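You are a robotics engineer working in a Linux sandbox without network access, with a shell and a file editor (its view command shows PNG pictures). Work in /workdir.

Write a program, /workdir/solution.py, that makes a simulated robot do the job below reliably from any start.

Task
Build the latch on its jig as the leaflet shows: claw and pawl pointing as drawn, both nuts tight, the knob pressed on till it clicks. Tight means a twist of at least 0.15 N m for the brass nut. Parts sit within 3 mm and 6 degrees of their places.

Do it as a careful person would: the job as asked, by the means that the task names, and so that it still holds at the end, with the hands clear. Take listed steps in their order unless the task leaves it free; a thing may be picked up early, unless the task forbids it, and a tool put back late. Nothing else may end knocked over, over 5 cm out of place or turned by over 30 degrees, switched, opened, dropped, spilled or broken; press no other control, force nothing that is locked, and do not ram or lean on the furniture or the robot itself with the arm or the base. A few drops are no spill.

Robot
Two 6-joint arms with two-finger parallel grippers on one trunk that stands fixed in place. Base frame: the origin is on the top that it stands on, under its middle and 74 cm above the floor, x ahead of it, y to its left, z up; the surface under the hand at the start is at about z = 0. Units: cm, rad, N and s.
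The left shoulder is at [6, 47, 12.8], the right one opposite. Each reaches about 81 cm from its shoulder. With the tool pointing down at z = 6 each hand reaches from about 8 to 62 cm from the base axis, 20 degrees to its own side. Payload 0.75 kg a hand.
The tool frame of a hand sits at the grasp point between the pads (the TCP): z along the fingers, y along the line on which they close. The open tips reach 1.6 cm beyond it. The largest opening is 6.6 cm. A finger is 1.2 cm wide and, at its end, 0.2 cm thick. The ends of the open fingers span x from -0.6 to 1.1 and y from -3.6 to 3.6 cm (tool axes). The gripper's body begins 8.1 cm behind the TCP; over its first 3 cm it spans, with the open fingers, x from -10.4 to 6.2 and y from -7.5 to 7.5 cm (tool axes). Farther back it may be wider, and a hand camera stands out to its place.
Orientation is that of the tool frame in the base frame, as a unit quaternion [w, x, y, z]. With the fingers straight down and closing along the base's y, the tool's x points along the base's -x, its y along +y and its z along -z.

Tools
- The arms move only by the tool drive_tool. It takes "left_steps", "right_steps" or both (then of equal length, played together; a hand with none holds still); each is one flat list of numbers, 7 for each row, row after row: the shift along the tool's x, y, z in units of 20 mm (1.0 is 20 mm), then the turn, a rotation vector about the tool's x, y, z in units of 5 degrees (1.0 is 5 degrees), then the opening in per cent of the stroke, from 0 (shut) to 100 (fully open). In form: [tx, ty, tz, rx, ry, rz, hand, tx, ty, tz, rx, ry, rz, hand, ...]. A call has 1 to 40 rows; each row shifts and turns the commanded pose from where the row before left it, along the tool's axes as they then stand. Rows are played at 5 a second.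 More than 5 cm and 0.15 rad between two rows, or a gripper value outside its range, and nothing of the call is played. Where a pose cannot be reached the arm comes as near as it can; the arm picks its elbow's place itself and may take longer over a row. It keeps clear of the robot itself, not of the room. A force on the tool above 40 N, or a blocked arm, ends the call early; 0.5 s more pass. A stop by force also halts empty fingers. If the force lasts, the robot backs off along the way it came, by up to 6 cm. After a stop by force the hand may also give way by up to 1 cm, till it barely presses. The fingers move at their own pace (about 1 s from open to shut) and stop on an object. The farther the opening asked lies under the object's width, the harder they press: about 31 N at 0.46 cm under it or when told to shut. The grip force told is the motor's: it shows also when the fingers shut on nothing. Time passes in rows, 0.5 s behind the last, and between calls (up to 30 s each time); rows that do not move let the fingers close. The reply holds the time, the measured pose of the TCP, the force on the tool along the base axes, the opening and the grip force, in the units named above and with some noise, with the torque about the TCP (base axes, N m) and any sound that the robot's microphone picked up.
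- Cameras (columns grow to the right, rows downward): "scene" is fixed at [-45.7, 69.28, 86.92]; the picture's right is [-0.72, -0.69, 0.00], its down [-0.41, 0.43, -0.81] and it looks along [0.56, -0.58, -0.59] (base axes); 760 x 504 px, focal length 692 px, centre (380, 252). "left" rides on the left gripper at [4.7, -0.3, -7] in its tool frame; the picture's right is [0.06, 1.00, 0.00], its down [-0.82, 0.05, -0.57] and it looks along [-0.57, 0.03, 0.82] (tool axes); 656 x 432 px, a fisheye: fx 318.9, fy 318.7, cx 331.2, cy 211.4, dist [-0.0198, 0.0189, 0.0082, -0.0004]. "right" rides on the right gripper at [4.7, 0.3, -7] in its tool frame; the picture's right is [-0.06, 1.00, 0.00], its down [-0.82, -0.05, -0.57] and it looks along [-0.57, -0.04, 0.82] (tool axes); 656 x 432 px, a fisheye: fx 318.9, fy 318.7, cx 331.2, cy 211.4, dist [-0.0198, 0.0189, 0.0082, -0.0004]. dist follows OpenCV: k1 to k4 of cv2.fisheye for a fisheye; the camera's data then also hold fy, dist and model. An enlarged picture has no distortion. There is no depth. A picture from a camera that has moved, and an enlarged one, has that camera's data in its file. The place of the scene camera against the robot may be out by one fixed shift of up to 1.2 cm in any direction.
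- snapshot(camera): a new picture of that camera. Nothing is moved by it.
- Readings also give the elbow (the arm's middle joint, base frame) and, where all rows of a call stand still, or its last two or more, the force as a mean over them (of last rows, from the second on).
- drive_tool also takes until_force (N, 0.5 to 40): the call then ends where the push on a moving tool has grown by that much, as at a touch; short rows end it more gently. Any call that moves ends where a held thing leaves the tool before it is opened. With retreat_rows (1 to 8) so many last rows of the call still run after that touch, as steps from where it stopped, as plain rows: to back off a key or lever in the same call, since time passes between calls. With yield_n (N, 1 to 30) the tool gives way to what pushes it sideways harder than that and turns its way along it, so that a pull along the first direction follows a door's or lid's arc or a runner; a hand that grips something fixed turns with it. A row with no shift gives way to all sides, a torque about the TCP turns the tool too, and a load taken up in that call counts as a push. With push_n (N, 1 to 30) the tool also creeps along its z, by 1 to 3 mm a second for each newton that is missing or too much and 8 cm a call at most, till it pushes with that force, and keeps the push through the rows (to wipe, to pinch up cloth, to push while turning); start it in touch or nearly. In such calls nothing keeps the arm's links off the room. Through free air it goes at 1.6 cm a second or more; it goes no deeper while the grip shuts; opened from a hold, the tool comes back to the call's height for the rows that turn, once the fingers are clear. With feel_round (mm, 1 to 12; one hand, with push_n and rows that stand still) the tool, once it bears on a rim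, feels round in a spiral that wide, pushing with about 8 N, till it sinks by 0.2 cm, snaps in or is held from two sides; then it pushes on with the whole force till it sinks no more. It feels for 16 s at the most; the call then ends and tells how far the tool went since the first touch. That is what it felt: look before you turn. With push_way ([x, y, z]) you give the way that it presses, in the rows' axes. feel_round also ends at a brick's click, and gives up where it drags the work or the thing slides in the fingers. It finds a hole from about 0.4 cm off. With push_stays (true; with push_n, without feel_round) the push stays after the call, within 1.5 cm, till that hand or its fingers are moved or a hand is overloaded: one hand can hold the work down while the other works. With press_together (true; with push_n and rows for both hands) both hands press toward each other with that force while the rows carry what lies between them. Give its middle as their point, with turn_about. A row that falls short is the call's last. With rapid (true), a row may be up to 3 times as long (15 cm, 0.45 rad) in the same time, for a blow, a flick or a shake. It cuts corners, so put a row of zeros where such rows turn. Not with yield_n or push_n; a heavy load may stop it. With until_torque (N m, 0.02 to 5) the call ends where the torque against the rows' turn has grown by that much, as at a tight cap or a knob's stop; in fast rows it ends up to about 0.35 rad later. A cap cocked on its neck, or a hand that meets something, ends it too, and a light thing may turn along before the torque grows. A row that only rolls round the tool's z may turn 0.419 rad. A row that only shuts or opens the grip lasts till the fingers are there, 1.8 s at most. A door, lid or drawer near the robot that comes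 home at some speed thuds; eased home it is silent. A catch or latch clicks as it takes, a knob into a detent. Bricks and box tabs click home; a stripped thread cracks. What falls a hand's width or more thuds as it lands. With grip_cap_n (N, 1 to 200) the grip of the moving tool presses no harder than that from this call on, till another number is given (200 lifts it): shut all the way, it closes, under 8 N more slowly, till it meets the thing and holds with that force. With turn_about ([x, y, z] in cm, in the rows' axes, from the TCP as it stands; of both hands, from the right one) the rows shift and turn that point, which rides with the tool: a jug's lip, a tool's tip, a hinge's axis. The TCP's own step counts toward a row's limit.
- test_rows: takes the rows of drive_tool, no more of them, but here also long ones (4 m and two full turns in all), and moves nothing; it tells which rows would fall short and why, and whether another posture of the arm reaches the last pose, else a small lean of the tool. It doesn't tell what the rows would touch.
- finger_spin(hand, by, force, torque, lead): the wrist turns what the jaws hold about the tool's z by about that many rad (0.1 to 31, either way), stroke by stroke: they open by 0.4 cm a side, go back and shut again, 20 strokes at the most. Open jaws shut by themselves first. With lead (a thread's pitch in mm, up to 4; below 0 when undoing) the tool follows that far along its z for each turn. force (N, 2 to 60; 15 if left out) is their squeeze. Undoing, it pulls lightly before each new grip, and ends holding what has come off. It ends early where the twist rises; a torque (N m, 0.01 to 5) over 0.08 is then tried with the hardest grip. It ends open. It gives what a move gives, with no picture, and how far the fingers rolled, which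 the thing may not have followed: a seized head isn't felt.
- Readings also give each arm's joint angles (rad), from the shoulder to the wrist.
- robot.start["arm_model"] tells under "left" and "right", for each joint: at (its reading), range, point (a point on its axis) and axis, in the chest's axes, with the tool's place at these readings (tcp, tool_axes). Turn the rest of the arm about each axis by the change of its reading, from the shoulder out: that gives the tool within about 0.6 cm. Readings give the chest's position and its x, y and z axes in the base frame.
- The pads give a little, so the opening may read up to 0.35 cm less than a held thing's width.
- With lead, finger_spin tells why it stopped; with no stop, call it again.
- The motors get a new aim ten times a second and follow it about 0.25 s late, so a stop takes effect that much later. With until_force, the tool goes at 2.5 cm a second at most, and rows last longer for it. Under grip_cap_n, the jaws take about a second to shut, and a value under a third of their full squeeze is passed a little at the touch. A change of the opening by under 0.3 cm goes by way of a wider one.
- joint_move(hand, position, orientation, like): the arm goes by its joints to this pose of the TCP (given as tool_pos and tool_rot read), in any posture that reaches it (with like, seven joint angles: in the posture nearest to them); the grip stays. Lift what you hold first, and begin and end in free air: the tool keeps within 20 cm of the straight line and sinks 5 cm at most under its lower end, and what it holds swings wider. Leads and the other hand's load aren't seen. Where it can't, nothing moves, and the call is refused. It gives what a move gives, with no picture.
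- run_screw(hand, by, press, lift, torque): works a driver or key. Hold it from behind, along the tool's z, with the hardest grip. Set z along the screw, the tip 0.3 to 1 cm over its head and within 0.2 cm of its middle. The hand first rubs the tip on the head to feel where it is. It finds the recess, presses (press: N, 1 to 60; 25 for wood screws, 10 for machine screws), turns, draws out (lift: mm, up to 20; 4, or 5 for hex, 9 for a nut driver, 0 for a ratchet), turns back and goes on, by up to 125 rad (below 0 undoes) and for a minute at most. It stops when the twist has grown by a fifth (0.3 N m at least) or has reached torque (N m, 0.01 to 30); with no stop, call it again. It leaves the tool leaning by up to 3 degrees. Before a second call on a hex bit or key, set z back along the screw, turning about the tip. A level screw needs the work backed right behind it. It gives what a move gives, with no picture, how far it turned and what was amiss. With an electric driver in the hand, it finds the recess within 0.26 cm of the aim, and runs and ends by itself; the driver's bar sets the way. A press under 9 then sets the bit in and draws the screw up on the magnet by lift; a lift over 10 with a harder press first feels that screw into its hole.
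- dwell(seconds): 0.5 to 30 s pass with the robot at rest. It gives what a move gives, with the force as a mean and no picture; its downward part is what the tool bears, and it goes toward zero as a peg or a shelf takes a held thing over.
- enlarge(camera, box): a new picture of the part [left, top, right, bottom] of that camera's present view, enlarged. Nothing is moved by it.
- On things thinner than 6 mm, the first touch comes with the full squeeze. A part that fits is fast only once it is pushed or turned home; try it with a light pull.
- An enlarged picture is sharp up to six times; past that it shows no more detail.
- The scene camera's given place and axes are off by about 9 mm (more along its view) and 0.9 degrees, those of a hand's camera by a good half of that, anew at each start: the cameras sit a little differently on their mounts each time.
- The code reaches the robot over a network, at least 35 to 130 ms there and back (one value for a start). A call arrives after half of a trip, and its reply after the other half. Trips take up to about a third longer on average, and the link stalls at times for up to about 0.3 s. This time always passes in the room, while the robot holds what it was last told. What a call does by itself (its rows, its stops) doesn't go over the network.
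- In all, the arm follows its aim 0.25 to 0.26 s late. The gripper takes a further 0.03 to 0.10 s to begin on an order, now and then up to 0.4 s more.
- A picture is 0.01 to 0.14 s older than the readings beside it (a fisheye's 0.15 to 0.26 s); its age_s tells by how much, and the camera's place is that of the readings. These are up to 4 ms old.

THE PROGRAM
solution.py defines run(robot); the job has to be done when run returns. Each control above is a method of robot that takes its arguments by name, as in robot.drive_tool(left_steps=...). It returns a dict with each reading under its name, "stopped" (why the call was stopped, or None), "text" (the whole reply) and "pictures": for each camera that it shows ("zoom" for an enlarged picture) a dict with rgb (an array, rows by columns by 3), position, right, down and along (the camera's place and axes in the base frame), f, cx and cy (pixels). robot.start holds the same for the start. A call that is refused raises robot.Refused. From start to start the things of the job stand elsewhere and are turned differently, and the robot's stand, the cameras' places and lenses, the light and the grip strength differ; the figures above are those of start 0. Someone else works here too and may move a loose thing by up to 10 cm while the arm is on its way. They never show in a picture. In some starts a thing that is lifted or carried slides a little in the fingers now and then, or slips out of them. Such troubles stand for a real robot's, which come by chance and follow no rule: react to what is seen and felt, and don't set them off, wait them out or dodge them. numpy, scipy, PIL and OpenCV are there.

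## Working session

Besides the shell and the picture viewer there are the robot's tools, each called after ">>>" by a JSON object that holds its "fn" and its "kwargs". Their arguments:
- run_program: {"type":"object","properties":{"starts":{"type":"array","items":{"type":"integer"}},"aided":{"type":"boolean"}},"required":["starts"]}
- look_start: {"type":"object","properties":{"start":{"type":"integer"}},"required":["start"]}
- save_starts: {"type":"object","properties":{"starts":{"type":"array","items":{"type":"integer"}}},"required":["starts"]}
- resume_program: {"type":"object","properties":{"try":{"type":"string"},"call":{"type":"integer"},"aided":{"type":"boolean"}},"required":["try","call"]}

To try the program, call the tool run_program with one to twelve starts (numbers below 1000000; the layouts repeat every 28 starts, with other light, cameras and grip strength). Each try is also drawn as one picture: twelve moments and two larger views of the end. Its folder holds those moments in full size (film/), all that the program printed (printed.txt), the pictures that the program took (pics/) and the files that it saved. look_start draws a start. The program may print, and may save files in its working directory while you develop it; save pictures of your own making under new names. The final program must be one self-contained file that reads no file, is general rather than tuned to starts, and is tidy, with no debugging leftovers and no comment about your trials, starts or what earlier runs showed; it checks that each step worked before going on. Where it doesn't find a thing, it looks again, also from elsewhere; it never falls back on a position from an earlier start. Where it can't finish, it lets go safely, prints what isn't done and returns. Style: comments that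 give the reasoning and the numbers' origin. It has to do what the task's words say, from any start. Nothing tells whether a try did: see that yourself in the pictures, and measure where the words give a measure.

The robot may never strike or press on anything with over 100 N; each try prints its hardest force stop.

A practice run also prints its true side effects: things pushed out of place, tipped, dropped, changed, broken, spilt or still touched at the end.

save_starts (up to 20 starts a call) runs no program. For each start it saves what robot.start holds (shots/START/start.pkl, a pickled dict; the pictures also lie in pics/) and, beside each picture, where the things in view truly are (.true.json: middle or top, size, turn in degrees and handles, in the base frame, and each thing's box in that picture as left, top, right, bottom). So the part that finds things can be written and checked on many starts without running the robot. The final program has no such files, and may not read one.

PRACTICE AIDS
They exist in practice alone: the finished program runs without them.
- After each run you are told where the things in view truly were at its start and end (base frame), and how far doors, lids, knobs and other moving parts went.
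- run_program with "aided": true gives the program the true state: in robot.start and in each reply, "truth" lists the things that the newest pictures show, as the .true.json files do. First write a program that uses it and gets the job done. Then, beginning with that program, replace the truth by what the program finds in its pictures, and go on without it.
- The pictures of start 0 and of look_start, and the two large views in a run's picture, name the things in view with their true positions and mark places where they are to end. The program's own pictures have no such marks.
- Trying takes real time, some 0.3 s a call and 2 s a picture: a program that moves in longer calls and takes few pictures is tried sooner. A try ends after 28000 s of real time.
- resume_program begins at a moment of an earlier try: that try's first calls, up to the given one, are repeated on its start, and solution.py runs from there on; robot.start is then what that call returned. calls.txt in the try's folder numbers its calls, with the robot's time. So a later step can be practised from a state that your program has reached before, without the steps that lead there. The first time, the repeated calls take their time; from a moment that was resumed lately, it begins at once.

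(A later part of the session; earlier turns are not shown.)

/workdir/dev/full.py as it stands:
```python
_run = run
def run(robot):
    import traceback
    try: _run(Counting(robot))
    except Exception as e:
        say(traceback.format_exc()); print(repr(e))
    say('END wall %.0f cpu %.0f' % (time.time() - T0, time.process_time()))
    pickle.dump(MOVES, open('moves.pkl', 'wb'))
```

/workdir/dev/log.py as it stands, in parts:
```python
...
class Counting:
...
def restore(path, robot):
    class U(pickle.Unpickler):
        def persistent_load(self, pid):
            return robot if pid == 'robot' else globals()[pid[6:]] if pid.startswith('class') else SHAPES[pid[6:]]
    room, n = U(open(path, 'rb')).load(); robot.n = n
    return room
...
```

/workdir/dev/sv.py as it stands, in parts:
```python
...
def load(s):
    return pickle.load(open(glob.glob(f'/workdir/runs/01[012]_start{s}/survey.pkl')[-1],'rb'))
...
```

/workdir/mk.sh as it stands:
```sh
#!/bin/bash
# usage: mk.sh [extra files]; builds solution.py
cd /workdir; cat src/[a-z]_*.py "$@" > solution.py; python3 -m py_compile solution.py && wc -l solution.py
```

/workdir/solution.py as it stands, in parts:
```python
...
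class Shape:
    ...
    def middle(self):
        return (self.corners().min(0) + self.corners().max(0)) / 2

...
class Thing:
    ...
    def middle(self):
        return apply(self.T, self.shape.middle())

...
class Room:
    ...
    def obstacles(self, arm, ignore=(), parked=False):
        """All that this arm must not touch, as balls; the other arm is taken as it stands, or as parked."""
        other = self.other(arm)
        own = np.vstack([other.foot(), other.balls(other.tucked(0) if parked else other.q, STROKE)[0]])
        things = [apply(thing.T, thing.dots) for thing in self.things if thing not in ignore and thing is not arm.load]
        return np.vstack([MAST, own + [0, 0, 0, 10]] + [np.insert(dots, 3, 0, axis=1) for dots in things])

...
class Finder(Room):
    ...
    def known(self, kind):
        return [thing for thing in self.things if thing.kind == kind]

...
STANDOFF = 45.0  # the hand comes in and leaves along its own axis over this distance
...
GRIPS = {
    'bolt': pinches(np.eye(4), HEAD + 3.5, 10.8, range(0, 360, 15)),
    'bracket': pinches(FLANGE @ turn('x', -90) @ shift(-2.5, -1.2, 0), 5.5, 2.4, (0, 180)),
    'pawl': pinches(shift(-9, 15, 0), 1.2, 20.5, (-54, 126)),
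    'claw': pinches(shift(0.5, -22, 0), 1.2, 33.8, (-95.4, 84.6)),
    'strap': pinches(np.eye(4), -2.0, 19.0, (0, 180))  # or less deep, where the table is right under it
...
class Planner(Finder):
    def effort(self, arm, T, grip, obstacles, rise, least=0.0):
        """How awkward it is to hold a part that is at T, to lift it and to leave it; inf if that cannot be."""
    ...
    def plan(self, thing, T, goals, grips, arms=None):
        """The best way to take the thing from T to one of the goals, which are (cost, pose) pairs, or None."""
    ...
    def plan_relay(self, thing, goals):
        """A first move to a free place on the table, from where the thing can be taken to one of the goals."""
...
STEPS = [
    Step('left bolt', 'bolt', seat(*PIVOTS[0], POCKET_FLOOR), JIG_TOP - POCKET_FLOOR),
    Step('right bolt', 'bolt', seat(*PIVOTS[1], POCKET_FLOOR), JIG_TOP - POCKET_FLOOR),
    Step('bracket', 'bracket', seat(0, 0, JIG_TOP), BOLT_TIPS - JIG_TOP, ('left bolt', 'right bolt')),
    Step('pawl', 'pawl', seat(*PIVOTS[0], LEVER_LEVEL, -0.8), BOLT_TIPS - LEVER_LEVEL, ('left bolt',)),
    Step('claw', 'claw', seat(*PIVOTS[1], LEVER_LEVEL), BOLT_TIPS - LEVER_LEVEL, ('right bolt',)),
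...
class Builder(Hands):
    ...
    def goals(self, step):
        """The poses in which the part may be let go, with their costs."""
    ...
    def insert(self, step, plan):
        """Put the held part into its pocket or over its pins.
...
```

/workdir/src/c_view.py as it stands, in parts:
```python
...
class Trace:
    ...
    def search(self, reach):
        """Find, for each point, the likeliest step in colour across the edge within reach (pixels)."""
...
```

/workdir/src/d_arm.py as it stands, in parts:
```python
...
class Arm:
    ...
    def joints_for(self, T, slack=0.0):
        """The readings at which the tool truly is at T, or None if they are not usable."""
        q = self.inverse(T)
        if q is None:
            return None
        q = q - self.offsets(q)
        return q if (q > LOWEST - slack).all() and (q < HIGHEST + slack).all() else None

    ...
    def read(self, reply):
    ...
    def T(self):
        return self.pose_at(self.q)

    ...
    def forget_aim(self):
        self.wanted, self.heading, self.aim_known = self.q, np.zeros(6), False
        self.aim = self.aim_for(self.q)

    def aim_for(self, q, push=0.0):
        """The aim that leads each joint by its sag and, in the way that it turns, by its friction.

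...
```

```bash
cd /workdir && python3 - <<'EOF'
p='src/d_arm.py'
s=open(p).read()
s=s.replace('''        self.wanted, self.heading, self.aim_known = self.q, np.zeros(6), False
        self.aim = self.aim_for(self.q)
''','''        self.wanted, self.heading, self.aim_known = self.q, np.zeros(6), False
        if self.q[2] < 0.33:  # rows cannot lead the elbow back through its stretch, but the joint move can
            self.wanted = self.q + (0.55 - self.q[2]) * np.array([0, -0.5, 1, 0, -0.5, 0])
        self.aim = self.aim_for(self.wanted)
''')
open(p,'w').write(s)
EOF
./mk.sh dev/log.py dev/full.py; sed -n 425,447p runs/025_start37/log.txt | cut -c1-200; grep -c test_rows runs/025_start37/calls.txt; tail -150 runs/025_start37/calls.txt | awk '{print $4}' | uniq -c; cat > dev/q5.py <<'EOF'
import sys,time; sys.path.insert(0,'/workdir')
import solution as S, numpy as np, json, pickle,glob
from solution import *
class R:
    Refused=Exception
    start=pickle.load(open('/workdir/shots/0/start.pkl','rb'))
    def test_rows(self,**k): return {'text':'','stopped':None}
b=restore('/workdir/runs/025_start37/cp_right_bolt.pkl',Counting(R()))
b.park=lambda a:None
t=b.known('bracket')[0]
print(t.T, [(x.kind,x.middle().round()) for x in b.things])
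for arm in b.arms:
    ob=b.obstacles(arm,ignore=[t],parked=True)
    for g in GRIPS['bracket']:
        tool=t.T@g.T
        q=arm.joints_for(tool)
        print(arm.side,'cost %.1f'%g.cost,tool[:3,3].round(),tool[:3,2].round(2),None if q is None else q.round(2),'%.2f'%b.effort(arm,t.T,g,ob,STANDOFF), [round(b.effort(arm,goal,g,ob,39),1) for c,goal in b.goals(STEPS[2])])
print(b.plan(t,t.T,b.goals(STEPS[2]),GRIPS['bracket']))
print(b.plan_relay(t,b.goals(STEPS[2])))
EOF
cd /tmp; python3 /workdir/dev/q5.py
```

```text
2274 solution.py
  463   v61 l bolt ok sup 0.86 shown 0.71 sur 4 [-0.41  0.23 -0.21] [ 0.29 -0.4  -1.19] post 0.83 | true [-4.2 -2.2  0.5] yaw 0 tilt 1
  463 load bolt 9.30 [-0.01  0.35  0.05] [ 0.29 -0.39  1.18]
  466 creep 5 [-0.98 -0.94 -0.2 ]
  466 miss [1.39]
  467 creep 3.50 [-0.68 -0.63 -0.6 ]
  467 miss [0.97]
  468 creep 2.50 [-0.58 -0.43  0.1 ]
  468 miss [0.76]
  470 down 8.39 [ 0.22  0.72 -2.31] [ 2.2 -2.9  1.4]
  471 down 6.39 [ 0.33  0.62 -0.81] [-0.6  0.6  0.6]
  472 down 3.89 [0.23 0.49 0.91] [0.1 0.2 3.1]
  473 down 0.00 [0.3  0.39 2.  ] [-0.3  1.3  2.9]
  473   v62 l jig ok sup 0.71 shown 0.60 sur 0 [-0.05 -0.04 -0.13] [ 0.   -0.01  0.03] post 0.69 
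  473   v62 l bolt ok sup 0.89 shown 0.59 sur 0 [-0.02  0.05 -0.15] [0.06 0.36 1.18] post 0.88 | true [-4.2 -1.7  0.3] yaw -1 tilt 1
  473 load bolt 9.30 [-0.01  0.03  0.07] [-0.34  0.05 -1.18]
  473 heights [1.98]
  473 before release [  -0.49    0.14    1.98   -0.03   -0.66 -178.41]
  479   v63 l jig ok sup 0.83 shown 0.66 sur 1 [ 0.31  0.11 -0.1 ] [ 0.02 -0.09 -0.  ] post 0.83 
  479   v63 l bolt ok sup 0.82 shown 0.87 sur 0 [ 0.12 -0.3  -0.01] [-0.33 -0.89 -1.2 ] post 0.84 | true [-5.  -1.  -0.7] yaw 1 tilt 0
  479 INSPECT right bolt [0.37 0.4 ] [-0.08] 0.94 -1.20
  479 CHECKPOINT right bolt call 352 wall 558 cpu 90 rss 207 MB
  514 RECOVER Trouble('no grip is free for the bracket')
  514 RECOVER Trouble('no grip is free for the bracket')
249
    129 test_rows
      1 drive_tool
     18 test_rows
      2 drive_tool
[[ -0.02   0.97   0.25 183.57]
 [ -1.    -0.02  -0.01 231.75]
 [ -0.01  -0.25   0.97  10.02]
 [  0.     0.     0.     1.  ]] [('jig', array([285.,  28.,  15.])), ('leaflet', array([513.,  50., 136.])), ('bracket', array([191., 235.,  18.])), ('strap', array([ 301., -156.,    9.])), ('strap rest', array([ 301., -156.,    6.])), ('pawl', array([ 160., -114.,   10.])), ('claw', array([378., 113.,   4.])), ('bolt', array([288.,  -6.,  41.])), ('nut', array([181.,  73.,   8.])), ('knob', array([141., -12.,  13.])), ('nut', array([ 162., -269.,    8.])), ('bolt', array([281.,  62.,  40.]))]
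left cost 0.0 [247. 229.  13.] [-0.62  0.02 -0.79] [ 0.65  0.41  1.92  0.45  1.41 -1.09] inf [inf, np.float64(0.7), np.float64(0.4)]
left cost 0.1 [247. 227.  13.] [-0.6   0.19 -0.78] [ 0.72  0.47  1.82  0.33  1.51 -1.01] inf [inf, inf, inf]
left cost 0.4 [246. 225.  13.] [-0.57  0.36 -0.74] [ 0.79  0.54  1.73  0.23  1.62 -0.95] inf [inf, inf, inf]
left cost 1.0 [246. 224.  12.] [-0.52  0.51 -0.68] [ 0.86  0.61  1.65  0.14  1.73 -0.91] inf [inf, inf, inf]
left cost 1.8 [245. 223.  11.] [-0.46  0.66 -0.6 ] [ 0.92  0.68  1.58  0.05  1.83 -0.88] inf [inf, inf, inf]
left cost 0.2 [248. 231.  14.] [-0.61 -0.16 -0.78] [ 0.57  0.36  2.01  0.57  1.32 -1.2 ] inf [np.float64(0.5), np.float64(0.3), np.float64(0.1)]
left cost 1.0 [248. 233.  15.] [-0.59 -0.33 -0.74] [ 0.49  0.33  2.11  0.72  1.25 -1.34] inf [np.float64(0.4), np.float64(0.2), np.float64(0.1)]
left cost 2.2 [248. 235.  15.] [-0.54 -0.48 -0.69] [ 0.41  0.31  2.2   0.87  1.2  -1.5 ] inf [np.float64(0.3), np.float64(0.2), np.float64(0.2)]
left cost 0.0 [247. 237.  13.] [-0.62  0.02 -0.79] [0.63 0.4  1.94 0.44 1.4  2.03] inf [np.float64(1.2), np.float64(0.5), np.float64(0.3)]
left cost 0.1 [247. 239.  13.] [-0.61 -0.16 -0.78] [0.55 0.35 2.03 0.57 1.31 1.92] inf [np.float64(0.5), np.float64(0.2), np.float64(0.1)]
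left cost 0.4 [247. 240.  13.] [-0.59 -0.33 -0.74] [0.48 0.32 2.13 0.71 1.24 1.79] inf [np.float64(0.4), np.float64(0.2), np.float64(0.1)]
left cost 1.0 [246. 242.  12.] [-0.54 -0.48 -0.69] [0.4  0.31 2.22 0.87 1.19 1.62] inf [np.float64(0.3), np.float64(0.2), np.float64(0.1)]
left cost 1.8 [246. 243.  11.] [-0.48 -0.63 -0.61] [0.32 0.31 2.31 1.04 1.17 1.44] inf [np.float64(0.3), np.float64(0.2), np.float64(0.1)]
left cost 0.2 [248. 235.  14.] [-0.6   0.19 -0.78] [0.7  0.46 1.84 0.33 1.51 2.12] inf [inf, inf, inf]
left cost 1.0 [248. 233.  15.] [-0.57  0.36 -0.74] [0.78 0.52 1.75 0.22 1.61 2.18] inf [inf, inf, inf]
left cost 2.2 [248. 230.  15.] [-0.52  0.51 -0.68] [0.84 0.59 1.67 0.13 1.72 2.22] inf [inf, inf, inf]
right cost 0.0 [247. 229.  13.] [-0.62  0.02 -0.79] None inf [inf, inf, inf]
right cost 0.1 [247. 227.  13.] [-0.6   0.19 -0.78] None inf [inf, np.float64(1.2), np.float64(0.6)]
right cost 0.4 [246. 225.  13.] [-0.57  0.36 -0.74] None inf [np.float64(0.7), np.float64(0.4), np.float64(0.2)]
right cost 1.0 [246. 224.  12.] [-0.52  0.51 -0.68] None inf [np.float64(0.4), np.float64(0.2), np.float64(0.2)]
right cost 1.8 [245. 223.  11.] [-0.46  0.66 -0.6 ] None inf [np.float64(0.5), np.float64(0.2), np.float64(0.2)]
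right cost 0.2 [248. 231.  14.] [-0.61 -0.16 -0.78] None inf [inf, inf, inf]
right cost 1.0 [248. 233.  15.] [-0.59 -0.33 -0.74] None inf [inf, inf, inf]
right cost 2.2 [248. 235.  15.] [-0.54 -0.48 -0.69] None inf [inf, inf, inf]
right cost 0.0 [247. 237.  13.] [-0.62  0.02 -0.79] None inf [inf, inf, inf]
right cost 0.1 [247. 239.  13.] [-0.61 -0.16 -0.78] None inf [inf, inf, inf]
right cost 0.4 [247. 240.  13.] [-0.59 -0.33 -0.74] None inf [inf, inf, inf]
right cost 1.0 [246. 242.  12.] [-0.54 -0.48 -0.69] None inf [inf, inf, inf]
right cost 1.8 [246. 243.  11.] [-0.48 -0.63 -0.61] None inf [inf, inf, inf]
right cost 0.2 [248. 235.  14.] [-0.6   0.19 -0.78] None inf [inf, inf, np.float64(0.8)]
right cost 1.0 [248. 233.  15.] [-0.57  0.36 -0.74] None inf [np.float64(0.7), np.float64(0.4), np.float64(0.3)]
right cost 2.2 [248. 230.  15.] [-0.52  0.51 -0.68] None inf [np.float64(0.5), np.float64(0.2), np.float64(0.1)]
None
None
```

```bash
cd /workdir && awk '$1>=1020 && $1<=1180' runs/025_start50/log.txt | grep -v creep | cut -c1-210
```

```text
 1032   v89 r jig NO sup 0.97 shown 0.10 sur 1 [-0.1  -0.48 -0.28] [-0.12 -0.03  0.04]  
 1032   v89 r pawl ok sup 0.94 shown 0.22 sur 1 [-0.41  0.73  0.27] [ 0.01  0.04 -0.01] post 0.95 | true [-6.7  1.8 -1.5] yaw 1 tilt 0
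 1032   v89 r knob ok sup 0.95 shown 0.82 sur 3 [ 0.12 -0.33  0.21] [ 0.26 -0.21  0.05] post 0.96 | true [-6.3  1.7 -0.5] yaw 0 tilt 0
 1032 load knob 16.60 [ 0.02  0.29 -0.01] [0.08 0.3  0.06]
 1035   v90 r jig NO sup 0.91 shown 0.11 sur 2 [ 0.28 -0.16 -0.58] [-0.06 -0.15 -0.02]  
 1035   v90 r pawl ok sup 0.96 shown 0.20 sur 0 [0.   0.18 0.24] [-0.12 -0.01 -0.08] post 0.94 | true [-6.7  1.8 -1.5] yaw 1 tilt 0
 1035 STRAYED knob 0.86 0.91
 1035   v90 r knob ok sup 0.91 shown 0.78 sur 0 [ 0.65  0.41 -0.71] [ 1.3  -2.48 -0.15] post 0.92 | true [-7.1  2.3  0.1] yaw 0 tilt 0
 1035 load knob 16.60 [ 0.14 -0.02  1.02] [-0.21  2.79  0.05]
 1037 miss [3.4]
 1038 miss [3.4]
 1039 miss [3.15]
 1040 miss [1.36]
 1044   v91 r jig NO sup 0.92 shown 0.11 sur 3 [ 0.58 -0.4  -0.38] [-0.1  -0.19 -0.01]  
 1044   v91 r pawl ok sup 0.95 shown 0.20 sur 1 [ 0.38 -0.05  0.37] [-0.14 -0.17 -0.05] post 0.94 | true [-6.7  1.8 -1.5] yaw 1 tilt 0
 1044   v91 r knob ok sup 0.94 shown 0.80 sur 0 [-0.02 -0.06 -0.2 ] [-0.18  0.12  0.19] post 0.93 | true [-7.3  2.1  0.1] yaw -0 tilt 3
 1044 load knob 16.60 [-0.1   0.04  0.04] [ 0.04 -0.2  -0.21]
 1045 miss [0.93]
 1046 miss [0.57]
 1047 miss [0.39]
 1049 down 11.80 [0.62 0.   8.7 ] [ -4.1 -10.6  -1.3]
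 1050   v92 r jig ok sup 0.97 shown 0.13 sur 3 [-0.1  -0.58 -0.26] [-0.21 -0.06  0.18] post 0.97 
 1050   v92 r knob ok sup 0.93 shown 0.80 sur 0 [0.14 0.05 0.14] [-0.21  0.33  0.46] post 0.93 | true [-7.2  1.7  0. ] yaw 0 tilt 3
 1050 load knob 16.60 [0.17 0.01 0.07] [ 0.28 -0.38 -0.38]
 1050 heights [29.06]
 1054   v93 r jig ok sup 0.98 shown 0.15 sur 2 [ 0.12 -0.32 -0.2 ] [-0.09 -0.07  0.  ] post 0.96 
 1054   v93 r pawl NO sup 0.92 shown 0.09 sur 1 [-0.06  0.16  0.35] [-0.08 -0.   -0.04]  | true [-6.8  1.6 -1.5] yaw 1 tilt 0
 1054   v93 r knob ok sup 0.95 shown 0.80 sur 0 [ 0.08 -0.    0.1 ] [-0.01  0.02  0.27] post 0.93 | true [-7.1  1.8  0.2] yaw 0 tilt 3
 1054 load knob 16.60 [0.07 0.03 0.  ] [ 0.17 -0.01 -0.21]
 1056 miss [2.27]
 1057 miss [2.32]
 1058 miss [2.26]
 1059 miss [2.11]
 1062   v94 r jig NO sup 0.96 shown 0.12 sur 2 [ 0.01 -0.34 -0.29] [-0.06 -0.05 -0.04]  
 1062   v94 r pawl ok sup 0.94 shown 0.20 sur 1 [ 0.05 -0.1   0.21] [ 0.01  0.12 -0.09] post 0.92 | true [-6.8  1.6 -1.6] yaw 1 tilt 0
 1062   v94 r knob ok sup 0.92 shown 0.78 sur 2 [-0.24 -0.15  0.01] [ 0.14 -0.08  0.17] post 0.88 | true [-7.   1.2  0. ] yaw -0 tilt 3
 1062 load knob 16.60 [-0.18  0.01 -0.11] [ 0.16  0.12 -0.09]
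 1064 miss [3.35]
 1065 miss [2.89]
 1066 miss [1.72]
 1067 miss [1.24]
 1070   v95 r jig ok sup 0.62 shown 0.13 sur 3 [ 0.05 -0.39 -0.35] [-0.09  0.02  0.  ] post 0.59 
 1070   v95 r pawl ok sup 0.94 shown 0.21 sur 2 [ 0.1  -0.18 -0.1 ] [-0.06  0.   -0.1 ] post 0.93 | true [-6.7  1.6 -1.7] yaw 1 tilt 0
 1070   v95 r knob ok sup 0.95 shown 0.78 sur 0 [ 0.08  0.   -0.49] [-0.09 -0.03  0.16] post 0.93 | true [-7.1  1.4  0.3] yaw 0 tilt 3
 1070 load knob 16.60 [-0.06  0.04  0.1 ] [ 0.02 -0.01 -0.18]
 1072 miss [0.64]
 1073 miss [0.83]
 1074 miss [1.51]
 1075 miss [0.2]
 1076 down 11.80 [-0.57  1.61  0.65] [2.5 6.5 2.1]
 1078 down 9.80 [-0.47  1.35 -0.15] [2.4 6.9 2.7]
 1079 down 7.30 [0.03 1.76 1.66] [2.7 5.6 2.3]
 1080 down 4.30 [0.46 1.55 3.49] [1.9 3.2 2.7]
 1081   v96 r jig ok sup 0.95 shown 0.13 sur 1 [-0.12  0.08 -0.19] [-0.01 -0.07 -0.01] post 0.94 
 1081   v96 r knob ok sup 0.95 shown 0.80 sur 1 [-0.05  0.39  0.18] [ 0.13 -0.03 -0.38] post 0.94 | true [-7.4  1.   0.7] yaw -0 tilt 3
 1081 load knob 16.60 [ 0.18 -0.35  0.04] [-0.15  0.09  0.36]
 1081 heights [7.38]
 1081 before release [-0.38  0.66  7.38  0.09  0.23 44.71]
 1083 push 2 [ 5.3 11.8  1.7] False
 1084 push 5 [1.3 0.7 3.4] False
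 1086 push 8 [ 7.  13.6 10.9] False
 1087 push 11 [10.4 19.6 20.1] False
 1088 push 14 [ 4.   5.3 23.3] False
 1090 push 17 [ 2.9 -1.3 24.9] False
 1091   ! call 700 drive_tool stopped in row 3 (right hand): the force on the tool passed its limit at 41 N (the readings are from after the stop); the commanded pose is now the measured one | right joints allo
 1091 RECOVER Stopped('stopped in row 3 (right hand): the force on the tool passed its limit at 41 N (the readings are from after the stop); the commanded pose is now the measured one')
 1104   ! call 704 drive_tool stopped in row 34 (right hand): the held thing left the tool; the commanded pose is now the measured one | right joints allow a turn about the tool's z of: [2.269, -3.665] / heard:
 1104 RECOVER Missing('the knob is lost from sight')
 1110 patch knob 86.05 0.00 0.95 1.00
 1110   v97 r knob ok sup 0.95 shown 1.00 sur 0 [-0.14 -0.45 -3.54] [ 0.03 -0.02 -0.04] post 0.95 | true [-4.3  0.8  0.3] yaw -0 tilt 86
 1114   v98 r knob ok sup 0.91 shown 0.88 sur 2 [-0.14 -1.29 -0.57] [ 0.04  0.11 -0.4 ] post 0.90 | true [-4.4  1.9  0.3] yaw -0 tilt 86
 1114 PLAN knob left 2.19 1.00 0.11
 1131   v99 l knob ok sup 0.97 shown 1.00 sur 1 [ 1.88  0.7  -0.88] [ 0.15 -0.3   0.07] post 0.96 | true [-5.9  1.6  0.6] yaw -0 tilt 86
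 1131 refound 1.51
 1135   v100 l knob ok sup 0.98 shown 1.00 sur 0 [ 0.07  0.15 -0.16] [-0.19 -0.09  0.03] post 0.98 | true [-5.9  1.5  0.7] yaw -0 tilt 86
 1142 grip knob 16.80 18.00 [ 1.41  1.05 -0.67 -0.    0.    0.  ]
 1145   v101 l knob ok sup 0.98 shown 0.78 sur 2 [ 0.29 -1.36  0.18] [-0.58 -0.04  0.19] post 0.97 | true [-6.4  0.5 -0. ] yaw -0 tilt 87
 1145 load knob 16.80 [-0.17  1.23  0.26] [-0.47 -0.3   0.25]
 1156   v102 l jig ok sup 0.94 shown 0.35 sur 1 [-0.36  0.01  0.63] [-0.03  0.09  0.03] post 0.96 
 1156   v102 l pawl NO sup 0.56 shown 0.16 sur 0 [-0.01  0.   -0.05] [-0.04 -0.04  0.  ]  | true [-6.8  1.7 -1.7] yaw 1 tilt 0
 1156   v102 l knob ok sup 0.97 shown 0.77 sur 2 [-0.11 -0.23 -0.63] [ 0.14  0.05 -0.  ] post 0.97 | true [-6.3  2.2 -1.4] yaw -0 tilt 0
 1156 load knob 16.80 [ 0.1  -0.02  0.22] [-0.09 -0.07 -0.06]
 1160   v103 l jig ok sup 0.95 shown 0.35 sur 1 [0.25 0.08 0.27] [-0.04 -0.09  0.03] post 0.91 
 1160   v103 l pawl NO sup 0.44 shown 0.16 sur 0 [ 0.07 -0.02 -0.08] [-0.01 -0.02 -0.02]  | true [-6.8  1.7 -1.7] yaw 1 tilt 0
 1160   v103 l knob ok sup 0.96 shown 0.76 sur 4 [ 0.04 -0.35 -0.36] [ 0.14 -0.    0.04] post 0.96 | true [-6.5  2.4 -1.4] yaw 0 tilt 1
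 1160 load knob 16.80 [ 0.14 -0.17  0.18] [-0.02 -0.09 -0.05]
 1161 miss [0.96]
 1162 miss [0.83]
 1163 miss [0.49]
 1165 down 11.81 [-0.15 -1.37  0.2 ] [ 1.7 -0.1  1.7]
 1166 down 9.81 [-0.34 -0.85  0.97] [0.9 0.6 3.4]
 1167 down 7.31 [-0.33 -0.24  1.05] [-1.   1.5  3.3]
 1168 down 4.31 [-0.27 -0.3  -0.72] [-0.6  0.3  3.7]
 1170 down 0.00 [-0.32 -0.2   1.58] [0.1 1.6 3.2]
 1170   v104 l jig ok sup 0.93 shown 0.32 sur 1 [0.09 0.06 0.33] [-0.02 -0.04  0.06] post 0.93 
 1170   v104 l knob ok sup 0.96 shown 0.77 sur 0 [ 0.05 -0.03 -0.04] [ 0.14 -0.07 -0.12] post 0.96 | true [-6.9  2.3 -1.4] yaw 0 tilt 1
 1170 load knob 16.80 [-0.01 -0.05  0.02] [-0.07 -0.16  0.1 ]
 1170 heights [1.45]
 1170 before release [ 0.85  0.15  1.45  0.35  0.18 75.  ]
 1172   ! call 740 drive_tool None | left joints allow a turn about the tool's z of: [4.363, -1.571] / heard: snap / stops so far: 1, the hardest at 41 N
 1172 push 2 [-5.6  5.6 10. ] True
 1177   v105 l jig ok sup 0.91 shown 0.37 sur 0 [-0.02  0.01  0.2 ] [-0.07 -0.02 -0.  ] post 0.91 
 1177   v105 l knob ok sup 0.98 shown 1.00 sur 1 [-0.58  0.07  0.42] [ 0.3  -0.69 -0.1 ] post 0.98 | true [-6.6  2.1 -1.2] yaw 0 tilt 0
 1177 INSPECT knob [0.61 0.  ] [0.26] 0.74 0.00
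 1177 CHECKPOINT knob call 744 wall 1562 cpu 162 rss 211 MB
 1180   v106 l jig ok sup 0.93 shown 0.31 sur 1 [ 0.02 -0.4  -0.09] [-0.01 -0.02 -0.08] post 0.93 
 1180   v106 l pawl ok sup 0.83 shown 0.25 sur 1 [ 0.36  0.12 -0.48] [-0.25 -0.27  0.4 ] post 0.83 | true [-7.   1.6 -1.7] yaw 0 tilt 0
```

```bash
cd /workdir && cat > dev/st.py <<'EOF'
import re,glob,sys,numpy as np
np.set_printoptions(precision=1,suppress=True)
for f in sorted(sum((glob.glob('/workdir/runs/%s_*/log.txt'%r) for r in sys.argv[1:]),[])):
    L=open(f).read().split('\n'); last={}
    for i,l in enumerate(L):
        m=re.search(r'v(\d+) ([lr]) (\w+) ok sup (\S+) shown (\S+) sur (\S+) \[(.*?)\] \[(.*?)\] post \S+ \| true \[(.*?)\] yaw (\S+) tilt (\S+)',l)
        if not m: continue
        k=m[3]; d=np.array(m[7].split(),float); r=np.array(m[8].split(),float); t=np.array(m[9].split(),float)
        if 'STRAYED' in L[i-1]:
            held='load' in L[i+1]
            s=L[i-1].split()
            p=last.get(k)
            print(f.split('/')[3][4:].ljust(9),'v'+m[1].ljust(3),k.ljust(7),'held' if held else 'lies',s[-2],s[-1],'moved %4.1f mm %4.1f deg'%(np.linalg.norm(d),np.linalg.norm(r)),'| offset change', (t-p[0]) if p else None,'yaw',p and p[1],m[10],'tilt',p and p[2],m[11])
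        last[k]=(t,m[10],m[11])
EOF
python3 dev/st.py 024 025
```

```text
start11   v20  bolt    held 0.84 0.92 moved  0.9 mm  3.3 deg | offset change [ 0.1 -0.5  1.7] yaw -1 -4 tilt 1 0
start11   v62  pawl    held 0.72 0.78 moved  0.5 mm  2.7 deg | offset change [-0.3  0.2 -0.9] yaw 0 1 tilt 1 1
start11   v101 pawl    lies 0.72 0.79 moved  1.7 mm  2.5 deg | offset change [ 1.3 -0.6  1. ] yaw -0 0 tilt 0 0
start11   v102 claw    lies 0.75 0.82 moved  1.3 mm  4.1 deg | offset change [-0.1 -1.4  0. ] yaw -0 -0 tilt 0 0
start12   v42  pawl    held 0.86 0.92 moved  1.4 mm  3.1 deg | offset change [-4.5 -1.6 -0.5] yaw 1 2 tilt 0 1
start13   v20  bolt    held 0.79 0.84 moved  0.5 mm  1.4 deg | offset change [ 0.3  0.7 -0.6] yaw -3 -2 tilt 0 1
start13   v31  bolt    held 0.77 0.83 moved  0.6 mm  4.5 deg | offset change [-0.4  0.1  0.6] yaw -3 1 tilt 2 2
start13   v32  bolt    held 0.74 0.85 moved  0.9 mm  3.9 deg | offset change [ 0.8  0.3 -0.9] yaw 1 -2 tilt 2 0
start13   v36  bolt    held 0.80 0.85 moved  0.6 mm  5.2 deg | offset change [-0.6  0.7  0.8] yaw -4 1 tilt 2 3
start13   v64  pawl    held 0.44 0.70 moved  5.5 mm  7.0 deg | offset change [ 0.9  0.3 -0.4] yaw 2 1 tilt 0 6
start13   v99  nut     held 0.38 0.90 moved  1.9 mm  0.6 deg | offset change [ 0.5  1.1 -0.5] yaw -0 0 tilt 0 1
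start15   v17  bolt    held 0.45 0.81 moved  7.1 mm  6.6 deg | offset change [-0.1  0.5 -9. ] yaw 1 -1 tilt 0 1
start15   v18  bolt    held 0.80 0.86 moved  0.2 mm  3.4 deg | offset change [ 0.3 -1.3  0.8] yaw -1 2 tilt 1 7
start15   v19  bolt    held 0.77 0.84 moved  5.9 mm  2.9 deg | offset change [-0.5  0.9  6.1] yaw 2 1 tilt 7 3
start15   v34  bracket held 0.82 0.92 moved  0.6 mm  1.0 deg | offset change [ 0.  -0.5  1.5] yaw -0 -0 tilt 1 1
start15   v55  strap   held 0.87 0.96 moved  2.2 mm  0.2 deg | offset change [-5.   0.3 -0.5] yaw 0 0 tilt 1 0
start15   v85  knob    held 0.85 0.94 moved  2.0 mm  5.3 deg | offset change [1.4 0.9 1.7] yaw -0 -0 tilt 0 0
start15   v90  pawl    lies 0.80 0.90 moved  2.4 mm  6.2 deg | offset change [-0.5  0.5 -2.2] yaw 2 2 tilt 0 0
start15   v92  pawl    lies 0.84 0.89 moved  1.3 mm  6.4 deg | offset change [-0.1 -0.2  1.3] yaw 2 3 tilt 0 0
start16   v14  bolt    held 0.87 0.94 moved  2.0 mm  3.7 deg | offset change [ 0.1  0.5 -0.3] yaw -3 -5 tilt 0 0
start16   v103 pawl    lies 0.71 0.89 moved  3.2 mm  0.7 deg | offset change [0.4 1.1 2.9] yaw -0 -1 tilt 0 0
start17   v63  claw    lies 0.75 0.85 moved  1.4 mm  0.6 deg | offset change [0.9 0.7 0. ] yaw -0 0 tilt 0 0
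start18   v19  bolt    held 0.82 0.86 moved  0.9 mm  1.6 deg | offset change [ 0.6 -1.4  1.2] yaw -3 -2 tilt 1 1
start18   v20  bolt    held 0.79 0.88 moved  1.0 mm  0.5 deg | offset change [ 0.5  1.  -0.6] yaw -2 -2 tilt 1 2
start18   v30  bolt    lies 0.85 0.91 moved  4.1 mm 14.9 deg | offset change [-1.4  0.1 -0.1] yaw -0 -0 tilt 0 0
start18   v48  bracket held 0.51 0.90 moved  9.8 mm  2.2 deg | offset change [0.1 0.6 2.8] yaw -0 -1 tilt 1 3
start18   v55  pawl    held 0.44 0.77 moved  4.0 mm  1.6 deg | offset change [-1.5 -1.1  0. ] yaw 1 -0 tilt 0 5
start18   v56  pawl    held 0.74 0.80 moved  0.8 mm  1.3 deg | offset change [ 0.5  0.4 -0.1] yaw -0 -0 tilt 5 4
start18   v57  pawl    held 0.78 0.82 moved  0.7 mm  2.1 deg | offset change [ 0.4 -0.1 -0.2] yaw -0 -1 tilt 4 0
start19   v48  pawl    held 0.84 0.88 moved  0.9 mm  1.8 deg | offset change [ 2.7 -3.1  1. ] yaw 1 1 tilt 0 2
start19   v52  pawl    held 0.81 0.88 moved  6.4 mm 11.6 deg | offset change [ 0.3 -0.5  5.8] yaw 1 -2 tilt 3 3
start19   v93  pawl    lies 0.73 0.78 moved  1.6 mm  2.9 deg | offset change [-0.6  0.2 -1.5] yaw -0 -0 tilt 0 0
start20   v27  bolt    lies 0.90 0.96 moved  0.4 mm  5.8 deg | offset change [ 0.1 -0.2  0. ] yaw -7 -2 tilt 0 0
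start20   v37  bolt    lies 0.88 0.96 moved  0.5 mm 12.8 deg | offset change [ 0.5 -0.9 -0.3] yaw 0 -0 tilt 0 0
start20   v61  bracket held 0.64 0.94 moved  6.8 mm  1.3 deg | offset change [ 0.1  1.6 -1.7] yaw 1 -0 tilt 8 3
start21   v98  pawl    lies 0.75 0.85 moved  3.0 mm  4.0 deg | offset change [ 0.5 -0.2 -2.7] yaw 2 0 tilt 0 0
start22   v33  bracket held 0.43 0.79 moved 27.8 mm  5.3 deg | offset change [ 6.6  3.1 10.5] yaw 1 0 tilt 7 9
start3    v43  pawl    held 0.85 0.90 moved  1.2 mm  2.1 deg | offset change [ 0.1  0.1 -1. ] yaw 1 0 tilt 2 1
start3    v48  claw    held 0.80 0.89 moved  0.4 mm  2.6 deg | offset change [ 0.3 -0.4 -1.5] yaw -0 1 tilt 1 1
start35   v52  pawl    held 0.77 0.83 moved  1.0 mm  2.0 deg | offset change [-0.3  0.5 -1. ] yaw 0 1 tilt 1 1
start35   v67  strap   held 0.77 0.88 moved  0.8 mm  0.9 deg | offset change [-0.6 -0.9 -0.2] yaw 0 -0 tilt 0 1
start36   v39  bolt    held 0.80 0.91 moved  0.3 mm  2.1 deg | offset change [-0.8  0.1  0.1] yaw 0 1 tilt 1 1
start36   v62  pawl    held 0.82 0.89 moved  0.9 mm  1.5 deg | offset change [-0.7 -1.9  0.5] yaw 1 1 tilt 0 1
start36   v70  claw    held 0.71 0.90 moved  0.9 mm  0.9 deg | offset change [-0.4  0.6 -0.3] yaw 0 -0 tilt 0 1
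start36   v110 pawl    lies 0.79 0.84 moved  0.8 mm  0.8 deg | offset change [-0.6 -0.3 -0.2] yaw 1 2 tilt 0 0
start37   v15  bolt    held 0.44 0.71 moved 16.0 mm  8.9 deg | offset change [ 1.7  0.5 -4.7] yaw -0 4 tilt 0 1
start37   v16  bolt    held 0.71 0.82 moved  5.0 mm  6.3 deg | offset change [-1.  -0.5  4.9] yaw 4 1 tilt 1 6
start37   v24  bolt    held 0.78 0.83 moved  4.2 mm  1.0 deg | offset change [-0.8  1.  -3.1] yaw 0 0 tilt 1 1
start37   v26  bolt    held 0.83 0.88 moved  1.5 mm  2.0 deg | offset change [1.  0.5 1.8] yaw -0 0 tilt 1 1
start37   v46  bolt    held 0.75 0.83 moved  1.8 mm  7.5 deg | offset change [-1.1 -1.1  0.8] yaw 0 1 tilt 3 3
start37   v55  bolt    held 0.87 0.92 moved  0.9 mm  0.8 deg | offset change [0.7 0.  0.3] yaw -1 -2 tilt 0 1
start37   v56  bolt    held 0.80 0.86 moved  0.6 mm  3.1 deg | offset change [0.  0.9 0.3] yaw -2 2 tilt 1 1
start41   v40  bracket held 0.88 0.92 moved  2.8 mm  0.7 deg | offset change [-0.4 -0.5 -1.8] yaw 1 1 tilt 1 1
start41   v85  pawl    held 0.82 0.88 moved  0.5 mm  1.8 deg | offset change [0.1 0.  0. ] yaw 1 2 tilt 1 2
start41   v129 knob    held 0.63 0.90 moved  1.0 mm  0.9 deg | offset change [ 0.6 -0.1  0. ] yaw 0 0 tilt 0 0
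start48   v24  claw    held 0.65 0.85 moved  1.5 mm  0.5 deg | offset change [-1.9 -1.2  0.7] yaw -117 -4 tilt 179 75
start48   v26  bolt    lies 0.85 0.93 moved  0.2 mm 13.0 deg | offset change [0.6 0.  0. ] yaw 0 -0 tilt 0 0
start48   v43  bracket held 0.43 0.87 moved  8.9 mm  1.6 deg | offset change [-1.   1.7 -3.3] yaw 1 0 tilt 8 5
start48   v44  bracket held 0.83 0.87 moved  2.2 mm  4.7 deg | offset change [ 0.6 -0.6  2. ] yaw 0 0 tilt 5 5
start48   v50  pawl    held 0.78 0.83 moved  4.1 mm  4.5 deg | offset change [ 1.4 -0.4 -2.2] yaw 1 1 tilt 0 1
start48   v51  pawl    held 0.42 0.88 moved  4.2 mm  3.0 deg | offset change [-1.4 -0.2  1.1] yaw 1 2 tilt 1 5
start50   v43  pawl    held 0.84 0.61 moved  5.3 mm  4.2 deg | offset change [-1.3  2.6  4.4] yaw 1 1 tilt 0 1
start50   v44  pawl    held 0.62 0.88 moved  5.7 mm  2.8 deg | offset change [-0.1 -2.6 -3.1] yaw 1 1 tilt 1 2
start50   v90  knob    held 0.86 0.91 moved  1.0 mm  2.8 deg | offset change [-0.8  0.6  0.6] yaw 0 0 tilt 0 0
```

```bash
cd /workdir && grep PLAN runs/025_start50/log.txt; python3 - <<'EOF'
import pickle,numpy as np
np.set_printoptions(precision=3,suppress=True,linewidth=220)
M=pickle.load(open('/workdir/runs/025_start50/moves.pkl','rb'))
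for m in M:
    if 1028<m[1]<1092: print(m[0][0],m[1],m[2],'want',m[5],'q-want',(1000*(m[6]-m[5])).round(),'aim-want',(1000*(m[4]-m[5])).round(),m[10],m[14])
EOF
```

```text
  100 PLAN left bolt left 0.87 0.11 0.12
  170 PLAN right bolt left 1.14 0.11 0.05
  237 PLAN bracket left 1.41 0.44 0.05
  379 PLAN pawl left 0.91 0.00 0.07
  441 PLAN claw right 1.65 0.44 0.09
  557 PLAN strap right 2.77 1.00 0.08
  639 PLAN left nut left 0.48 0.00 0.08
  813 PLAN right nut left 0.88 0.00 0.09
  988 PLAN knob right 3.32 1.78 0.10
 1114 PLAN knob left 2.19 1.00 0.11
r 1031.5 58 want [ 1.161  0.927  0.698 -0.473  0.988 -2.353] q-want [  1.   2.  -8. -15.  10.  13.] aim-want [  4. -17.   1. -13.  -0.   6.] [1.4 2.9 2.8] travel
r 1033.5 2 want [ 1.162  0.935  0.694 -0.47   0.987 -2.353] q-want [  0.   7. -13.  -3.  11.   1.] aim-want [  3. -15.  -5.  -1.  -4.   1.] [ -4.6 -12.    0.5] creep
r 1034.6 1 want [ 1.162  0.936  0.701 -0.472  0.98  -2.349] q-want [-0.  3.  6.  1. -6. -2.] aim-want [  3. -19.  10.  -4. -10.   1.] [2.4 5.8 2.6] creep
r 1037.0 1 want [ 1.153  0.978  0.603 -0.41   1.06  -2.409] q-want [ -5. -13.  20.  -0.  -8.   4.] aim-want [ -2. -20.  -3.   0.  -1.  -4.] [ -6.  -13.6  -1.4] creep
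r 1038.1 1 want [ 1.153  0.978  0.608 -0.411  1.055 -2.407] q-want [-5.  1.  4.  2.  3.  1.] aim-want [  0. -14.  -3.  -2.  -3.  -1.] [ -5.5 -12.8  -2.5] creep
r 1039.2 1 want [ 1.153  0.978  0.611 -0.412  1.052 -2.406] q-want [ -3.   6.   3.  -9. -10.   5.] aim-want [  3. -14.  -5.  -5.  -4.  -0.] [ 4.4 11.9  5.8] creep
r 1040.2 1 want [ 1.153  0.978  0.614 -0.413  1.049 -2.404] q-want [-1.  5. -8. -1.  8.  1.] aim-want [  4. -17.  -6.  -2.   1.  -3.] [ -5.1 -11.3  -1.5] creep
r 1041.5 3 want [ 1.153  0.978  0.579 -0.405  1.082 -2.42 ] q-want [  1.   9. -26.   3.  13. -11.] aim-want [  5. -20. -12.   4.   3.  -9.] [ -6.1 -11.8  -1.4] insert
r 1042.5 1 want [ 1.153  0.978  0.588 -0.407  1.074 -2.416] q-want [  0.   7. -30.   7.  15. -15.] aim-want [  5. -23.  -2.   0.  -3.  -3.] [-0.8 -2.4  1.2] creep
r 1043.5 1 want [ 1.153  0.977  0.597 -0.409  1.066 -2.413] q-want [ -0.   7. -15.   1.   3.  -4.] aim-want [  4. -28.  13.  -5. -11.   5.] [2.4 5.6 1.9] creep
r 1045.3 1 want [ 1.154  0.975  0.609 -0.416  1.055 -2.402] q-want [ -0.   5. -12.   3.   4. -11.] aim-want [  6. -57.  20.  -6. -12.   7.] [ 6.8 15.6 -0.3] creep
r 1046.4 1 want [ 1.154  0.975  0.614 -0.417  1.05  -2.4  ] q-want [ -1.  -8.  16.   2. -10.  10.] aim-want [  6. -58.  26.  -8. -15.  12.] [ 7.  17.  -1.5] creep
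r 1047.4 1 want [ 1.154  0.975  0.617 -0.418  1.047 -2.398] q-want [ -1. -10.  17.  -2. -11.   5.] aim-want [  7. -53.  18.  -9. -10.   7.] [ 4.3 10.5 -0.6] creep
r 1048.7 2 want [ 1.154  0.976  0.625 -0.42   1.04  -2.394] q-want [  0. -10.  -5.  -3.   6.   4.] aim-want [  7. -44.  10.  -8.  -4.   4.] [ -4.1 -10.6  -1.3] lower
r 1050.2 3 want [ 1.154  0.975  0.597 -0.413  1.066 -2.408] q-want [  0.  -8. -10.   3.   9.  -8.] aim-want [  7. -51.   0.  -2.   2.  -2.] [-0.8 -1.8 -1.9] lower
r 1051.8 1 want [ 1.157  0.973  0.594 -0.423  1.072 -2.399] q-want [ 4. -7. -6. -6.  3.  6.] aim-want [ 11. -51.   0.  -8.   2.   4.] [ 4.8  9.3 -0.9] insert
r 1052.9 1 want [ 1.157  0.972  0.602 -0.425  1.064 -2.395] q-want [  5.  -9. -11.  -5.  11.   1.] aim-want [ 11. -51.  10.  -8.  -4.   4.] [ 1.5  1.5 -1. ] creep
r 1053.9 1 want [ 1.157  0.972  0.611 -0.427  1.057 -2.391] q-want [ 6. -5.  1. -4.  2.  1.] aim-want [  8. -46.  16.  -5. -10.   4.] [-1.8 -3.4 -1.8] creep
r 1055.7 1 want [ 1.158  0.976  0.611 -0.432  1.056 -2.383] q-want [ 3.  7. -1.  1. -1. -1.] aim-want [  6. -14.  15.  -3. -11.   4.] [ 0.6 -0.8  1.7] creep
r 1056.7 1 want [ 1.158  0.976  0.616 -0.433  1.052 -2.381] q-want [ 3.  7. -1.  0. -1. -1.] aim-want [  4. -17.  16.  -4. -11.   5.] [2.7 6.1 3.8] creep
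r 1057.8 1 want [ 1.158  0.976  0.619 -0.434  1.049 -2.38 ] q-want [ 3.  6. -2. -0. -1. -3.] aim-want [  3. -21.  16.  -4. -10.   5.] [-0.4 -0.1  1.2] creep
r 1058.8 1 want [ 1.158  0.976  0.622 -0.435  1.046 -2.378] q-want [ 3.  6. -5. -0.  2. -3.] aim-want [  1. -24.  17.  -4.  -9.   7.] [0.1 2.  2.3] creep
r 1060.0 3 want [ 1.158  0.976  0.588 -0.426  1.077 -2.395] q-want [-3.  6. -6.  2.  8. -2.] aim-want [ -1. -31.   9.   2.  -4.   2.] [-3.5 -7.6 -2.6] insert
r 1061.1 1 want [ 1.158  0.976  0.597 -0.428  1.069 -2.391] q-want [ -3.   4. -11.   5.   9.  -7.] aim-want [ -1. -33.  19.  -2. -10.   8.] [3.4 8.4 1.2] creep
r 1062.1 1 want [ 1.158  0.976  0.605 -0.43   1.062 -2.387] q-want [ -3.   7. -14.   6.  12.  -3.] aim-want [  1. -35.  25.  -6. -15.  12.] [3.  7.6 1.4] creep
r 1063.9 1 want [ 1.158  0.982  0.598 -0.431  1.066 -2.385] q-want [-3. -0. -2. -7.  0. 11.] aim-want [  2. -32.  22.  -9. -15.  13.] [2.2 6.3 1.2] creep
r 1064.9 1 want [ 1.158  0.982  0.603 -0.432  1.062 -2.382] q-want [ -3.  -9.  34.  -8. -24.  16.] aim-want [  4. -32.  33.  -6. -21.   8.] [2.7 5.5 3.3] creep
r 1066.0 1 want [ 1.158  0.982  0.606 -0.433  1.059 -2.381] q-want [-1. -5.  8.  4.  3.  0.] aim-want [  5. -27.  16.  -2.  -9.  -0.] [ -6.  -13.8  -1.4] creep
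r 1067.0 1 want [ 1.158  0.982  0.609 -0.434  1.056 -2.379] q-want [-1. -4.  6.  7.  1. -4.] aim-want [  6. -25.  12.  -4. -10.  -0.] [-4.8 -9.5 -0.6] creep
r 1068.3 3 want [ 1.158  0.983  0.574 -0.426  1.088 -2.396] q-want [ -0.   3. -11.   1.   4.  -3.] aim-want [  6. -22.  -1.  -1.  -5.  -4.] [ -5.5 -13.9  -1.4] insert
r 1069.5 1 want [ 1.158  0.982  0.583 -0.428  1.08  -2.392] q-want [ -1.   1. -14.   3.   4.  -6.] aim-want [  6. -26.   9.  -5. -11.   2.] [1.3 2.4 1.7] creep
r 1070.5 1 want [ 1.158  0.982  0.591 -0.43   1.072 -2.388] q-want [-0.  3. -3.  2. -3. -2.] aim-want [  7. -28.  16.  -9. -13.   5.] [2.5 6.5 1.7] creep
r 1072.3 1 want [ 1.158  0.983  0.596 -0.432  1.068 -2.382] q-want [-1.  4. -1.  2.  2. -8.] aim-want [  7. -24.  17. -10. -11.   6.] [ -5.7 -14.1  -1.1] creep
r 1073.3 1 want [ 1.158  0.983  0.601 -0.433  1.064 -2.38 ] q-want [-0.  1.  8. -6. -8. 12.] aim-want [  7. -26.  18. -11. -12.  10.] [2.7 6.7 1.7] creep
r 1074.4 1 want [ 1.158  0.983  0.604 -0.434  1.061 -2.378] q-want [-1.  2.  0. -1.  3. -2.] aim-want [  7. -27.  14.  -8.  -9.   4.] [ -5.5 -13.2  -0.6] creep
r 1075.4 1 want [ 1.158  0.983  0.607 -0.434  1.058 -2.376] q-want [  2.   5. -12.  -5.  11.   1.] aim-want [  8. -27.  14.  -8. -10.   5.] [ -5.  -14.   -1.4] creep
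r 1076.5 1 want [ 1.158  0.983  0.612 -0.436  1.053 -2.374] q-want [ 1.  4. -8.  1.  1. -5.] aim-want [  7. -30.  20.  -5. -16.   5.] [2.5 6.5 2.1] lower
r 1077.6 1 want [ 1.158  0.984  0.618 -0.437  1.048 -2.371] q-want [ 1.  1.  0.  0. -6. -5.] aim-want [  7. -30.  20.  -5. -16.   5.] [2.4 6.9 2.7] lower
r 1078.8 2 want [ 1.158  0.984  0.625 -0.439  1.041 -2.367] q-want [  0.   3. -10.   3.  -0.  -8.] aim-want [  7. -30.  20.  -5. -16.   5.] [2.7 5.6 2.3] lower
r 1080.1 2 want [ 1.158  0.985  0.633 -0.441  1.032 -2.363] q-want [  0.   1. -12.   2.   2.  -7.] aim-want [  7. -31.  23.  -6. -15.   7.] [1.9 3.2 2.7] lower
r 1081.1 1 want [ 1.158  0.984  0.623 -0.439  1.042 -2.368] q-want [-1.  4. -6.  2. -1. -2.] aim-want [  7. -41.  13.  -1. -10.   1.] [ 5.  10.8  0. ] lower
r 1083.2 1 want [ 1.158  0.984  0.623 -0.439  1.042 -2.368] q-want [ 0.  0.  5.  2. -6.  3.] aim-want [  7. -30.  20.   5.  -3.   1.] [ 5.3 11.8  1.7] press_on
r 1084.4 1 want [ 1.158  0.984  0.623 -0.439  1.042 -2.368] q-want [ 2.  4. 10.  4.  0.  6.] aim-want [  7. -13.  32.  14.   7.   1.] [1.3 0.7 3.4] press_on
r 1085.7 1 want [ 1.158  0.984  0.623 -0.439  1.042 -2.368] q-want [ 3.  3. 15.  4. -0.  7.] aim-want [ 7.  4. 44. 22. 18.  1.] [ 7.  13.6 10.9] press_on
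r 1086.9 1 want [ 1.158  0.984  0.623 -0.439  1.042 -2.368] q-want [ 2.  4. 13.  6.  3.  4.] aim-want [ 7. 21. 56. 31. 28.  1.] [10.4 19.6 20.1] press_on
r 1088.2 1 want [ 1.158  0.984  0.623 -0.439  1.042 -2.368] q-want [ 1. -1. 24.  7. -2. -2.] aim-want [ 7. 38. 68. 40. 38.  1.] [ 4.   5.3 23.3] press_on
r 1089.5 1 want [ 1.158  0.984  0.623 -0.439  1.042 -2.368] q-want [  3.  10.  16.  18.  20. -31.] aim-want [ 7. 55. 80. 49. 48.  1.] [ 2.9 -1.3 24.9] press_on
r 1090.8 1 want [ 1.161  0.996  0.634 -0.416  1.065 -2.421] q-want [0. 0. 0. 0. 0. 0.] aim-want [  4. -46.  18.  -3. -12.   4.] [1.9 1.4 1.3] press_on
```

```bash
cd /workdir && cat > dev/an8.py <<'EOF'
import pickle,glob,numpy as np,sys,collections
rows=[]
for f in sorted(sum((glob.glob('/workdir/runs/%s_*/moves.pkl'%r) for r in sys.argv[1:]),[])):
    M=pickle.load(open(f,'rb')); cur=None
    for m in M:
        if m[14]=='insert':
            cur=cur or dict(n=0,low=0)
            cur['n']+=1
        if m[14]=='lower':
            cur=cur or dict(n=0,low=0); cur.update(kind=m[12],q=m[5],side=m[0],low=1)
        if cur and m[12] is None:
            if cur['low']: rows.append((cur['kind'],cur['q'][2],cur['n']+1,f.split('/')[3],cur['side'],cur['q']))
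            cur=None
for lo,hi in ((0,.7),(.7,.9),(.9,1.2),(1.2,1.5),(1.5,3)):
    r=[x for x in rows if lo<=x[1]<hi]
    print(lo,hi,len(r),'mean %.1f'%np.mean([x[2] for x in r]), {k:[x[2] for x in r if x[0]==k] for k in ('bolt','bracket','pawl','claw','strap','nut','knob')})
for x in rows:
    if x[2]>=5: print(x[0],x[2],x[3],x[4],x[5].round(2))
EOF
python3 dev/an8.py 021 024 025
```

```text
0 0.7 2 mean 5.5 {'bolt': [], 'bracket': [6], 'pawl': [], 'claw': [], 'strap': [], 'nut': [], 'knob': [5]}
0.7 0.9 11 mean 3.2 {'bolt': [6, 4], 'bracket': [13, 1], 'pawl': [1], 'claw': [1], 'strap': [1], 'nut': [4, 1, 2], 'knob': [1]}
0.9 1.2 49 mean 2.0 {'bolt': [5, 1, 6, 6, 2, 1, 7, 3], 'bracket': [2, 1, 1, 1, 2, 1, 1, 2, 1, 4, 1], 'pawl': [1, 1, 1, 1, 1, 2, 1], 'claw': [1, 1, 1], 'strap': [3, 1, 1, 1, 3, 1], 'nut': [2, 4, 1, 1, 1, 1, 5, 1], 'knob': [3, 2, 3, 2, 2, 3]}
1.2 1.5 54 mean 2.4 {'bolt': [2, 2, 11, 2, 3, 8, 5, 3, 10, 2, 2, 3, 3, 3, 2, 2, 13, 5, 1, 3], 'bracket': [1, 1], 'pawl': [2, 1, 1, 1, 1, 1], 'claw': [1, 2, 1, 1], 'strap': [1, 1], 'nut': [1, 1, 2, 1, 1, 1, 2, 1, 1, 1, 2, 1], 'knob': [2, 1, 2, 1, 2, 3, 1, 1]}
1.5 3 30 mean 2.0 {'bolt': [1, 3, 9, 2, 8, 1, 2], 'bracket': [1], 'pawl': [1, 1], 'claw': [1, 1, 2, 1, 2, 1, 1], 'strap': [1, 2, 1, 2, 4, 1], 'nut': [1, 2, 1, 1, 2, 1, 2], 'knob': []}
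bolt 6 024_start11 left [1.08 0.9  0.79 0.22 1.11 2.46]
bolt 11 024_start13 left [0.84 0.55 1.4  0.19 1.07 2.2 ]
bolt 5 024_start13 right [0.94 0.68 1.16 0.08 1.11 2.65]
bolt 6 024_start16 right [ 1.1   0.68  1.17 -0.14  1.26 -1.73]
bolt 8 024_start17 right [ 1.09  0.59  1.32 -0.11  1.05 -2.58]
bolt 5 024_start18 left [0.99 0.59 1.33 0.14 1.09 2.17]
bolt 6 024_start18 left [ 1.21  0.8   0.99 -0.34  1.18 -2.12]
bolt 9 024_start20 right [ 0.95  0.15  2.03 -0.01  0.8   2.61]
bolt 10 024_start21 right [0.91 0.53 1.44 0.1  1.24 1.06]
bolt 8 025_start36 right [0.85 0.24 1.92 0.29 0.64 2.41]
bracket 6 025_start36 left [0.83 0.98 0.67 0.65 1.34 2.45]
bolt 13 025_start37 left [ 1.18  0.58  1.31 -0.13  1.17 -2.15]
bolt 7 025_start37 left [1.09 0.67 1.15 0.08 1.35 2.42]
bolt 5 025_start41 left [0.85 0.56 1.37 0.18 1.1  2.16]
bracket 13 025_start41 left [0.65 0.84 0.89 0.63 1.42 2.28]
nut 5 025_start41 left [0.91 0.61 1.19 0.02 1.33 0.2 ]
knob 5 025_start50 right [ 1.16  0.98  0.62 -0.44  1.04 -2.37]
```

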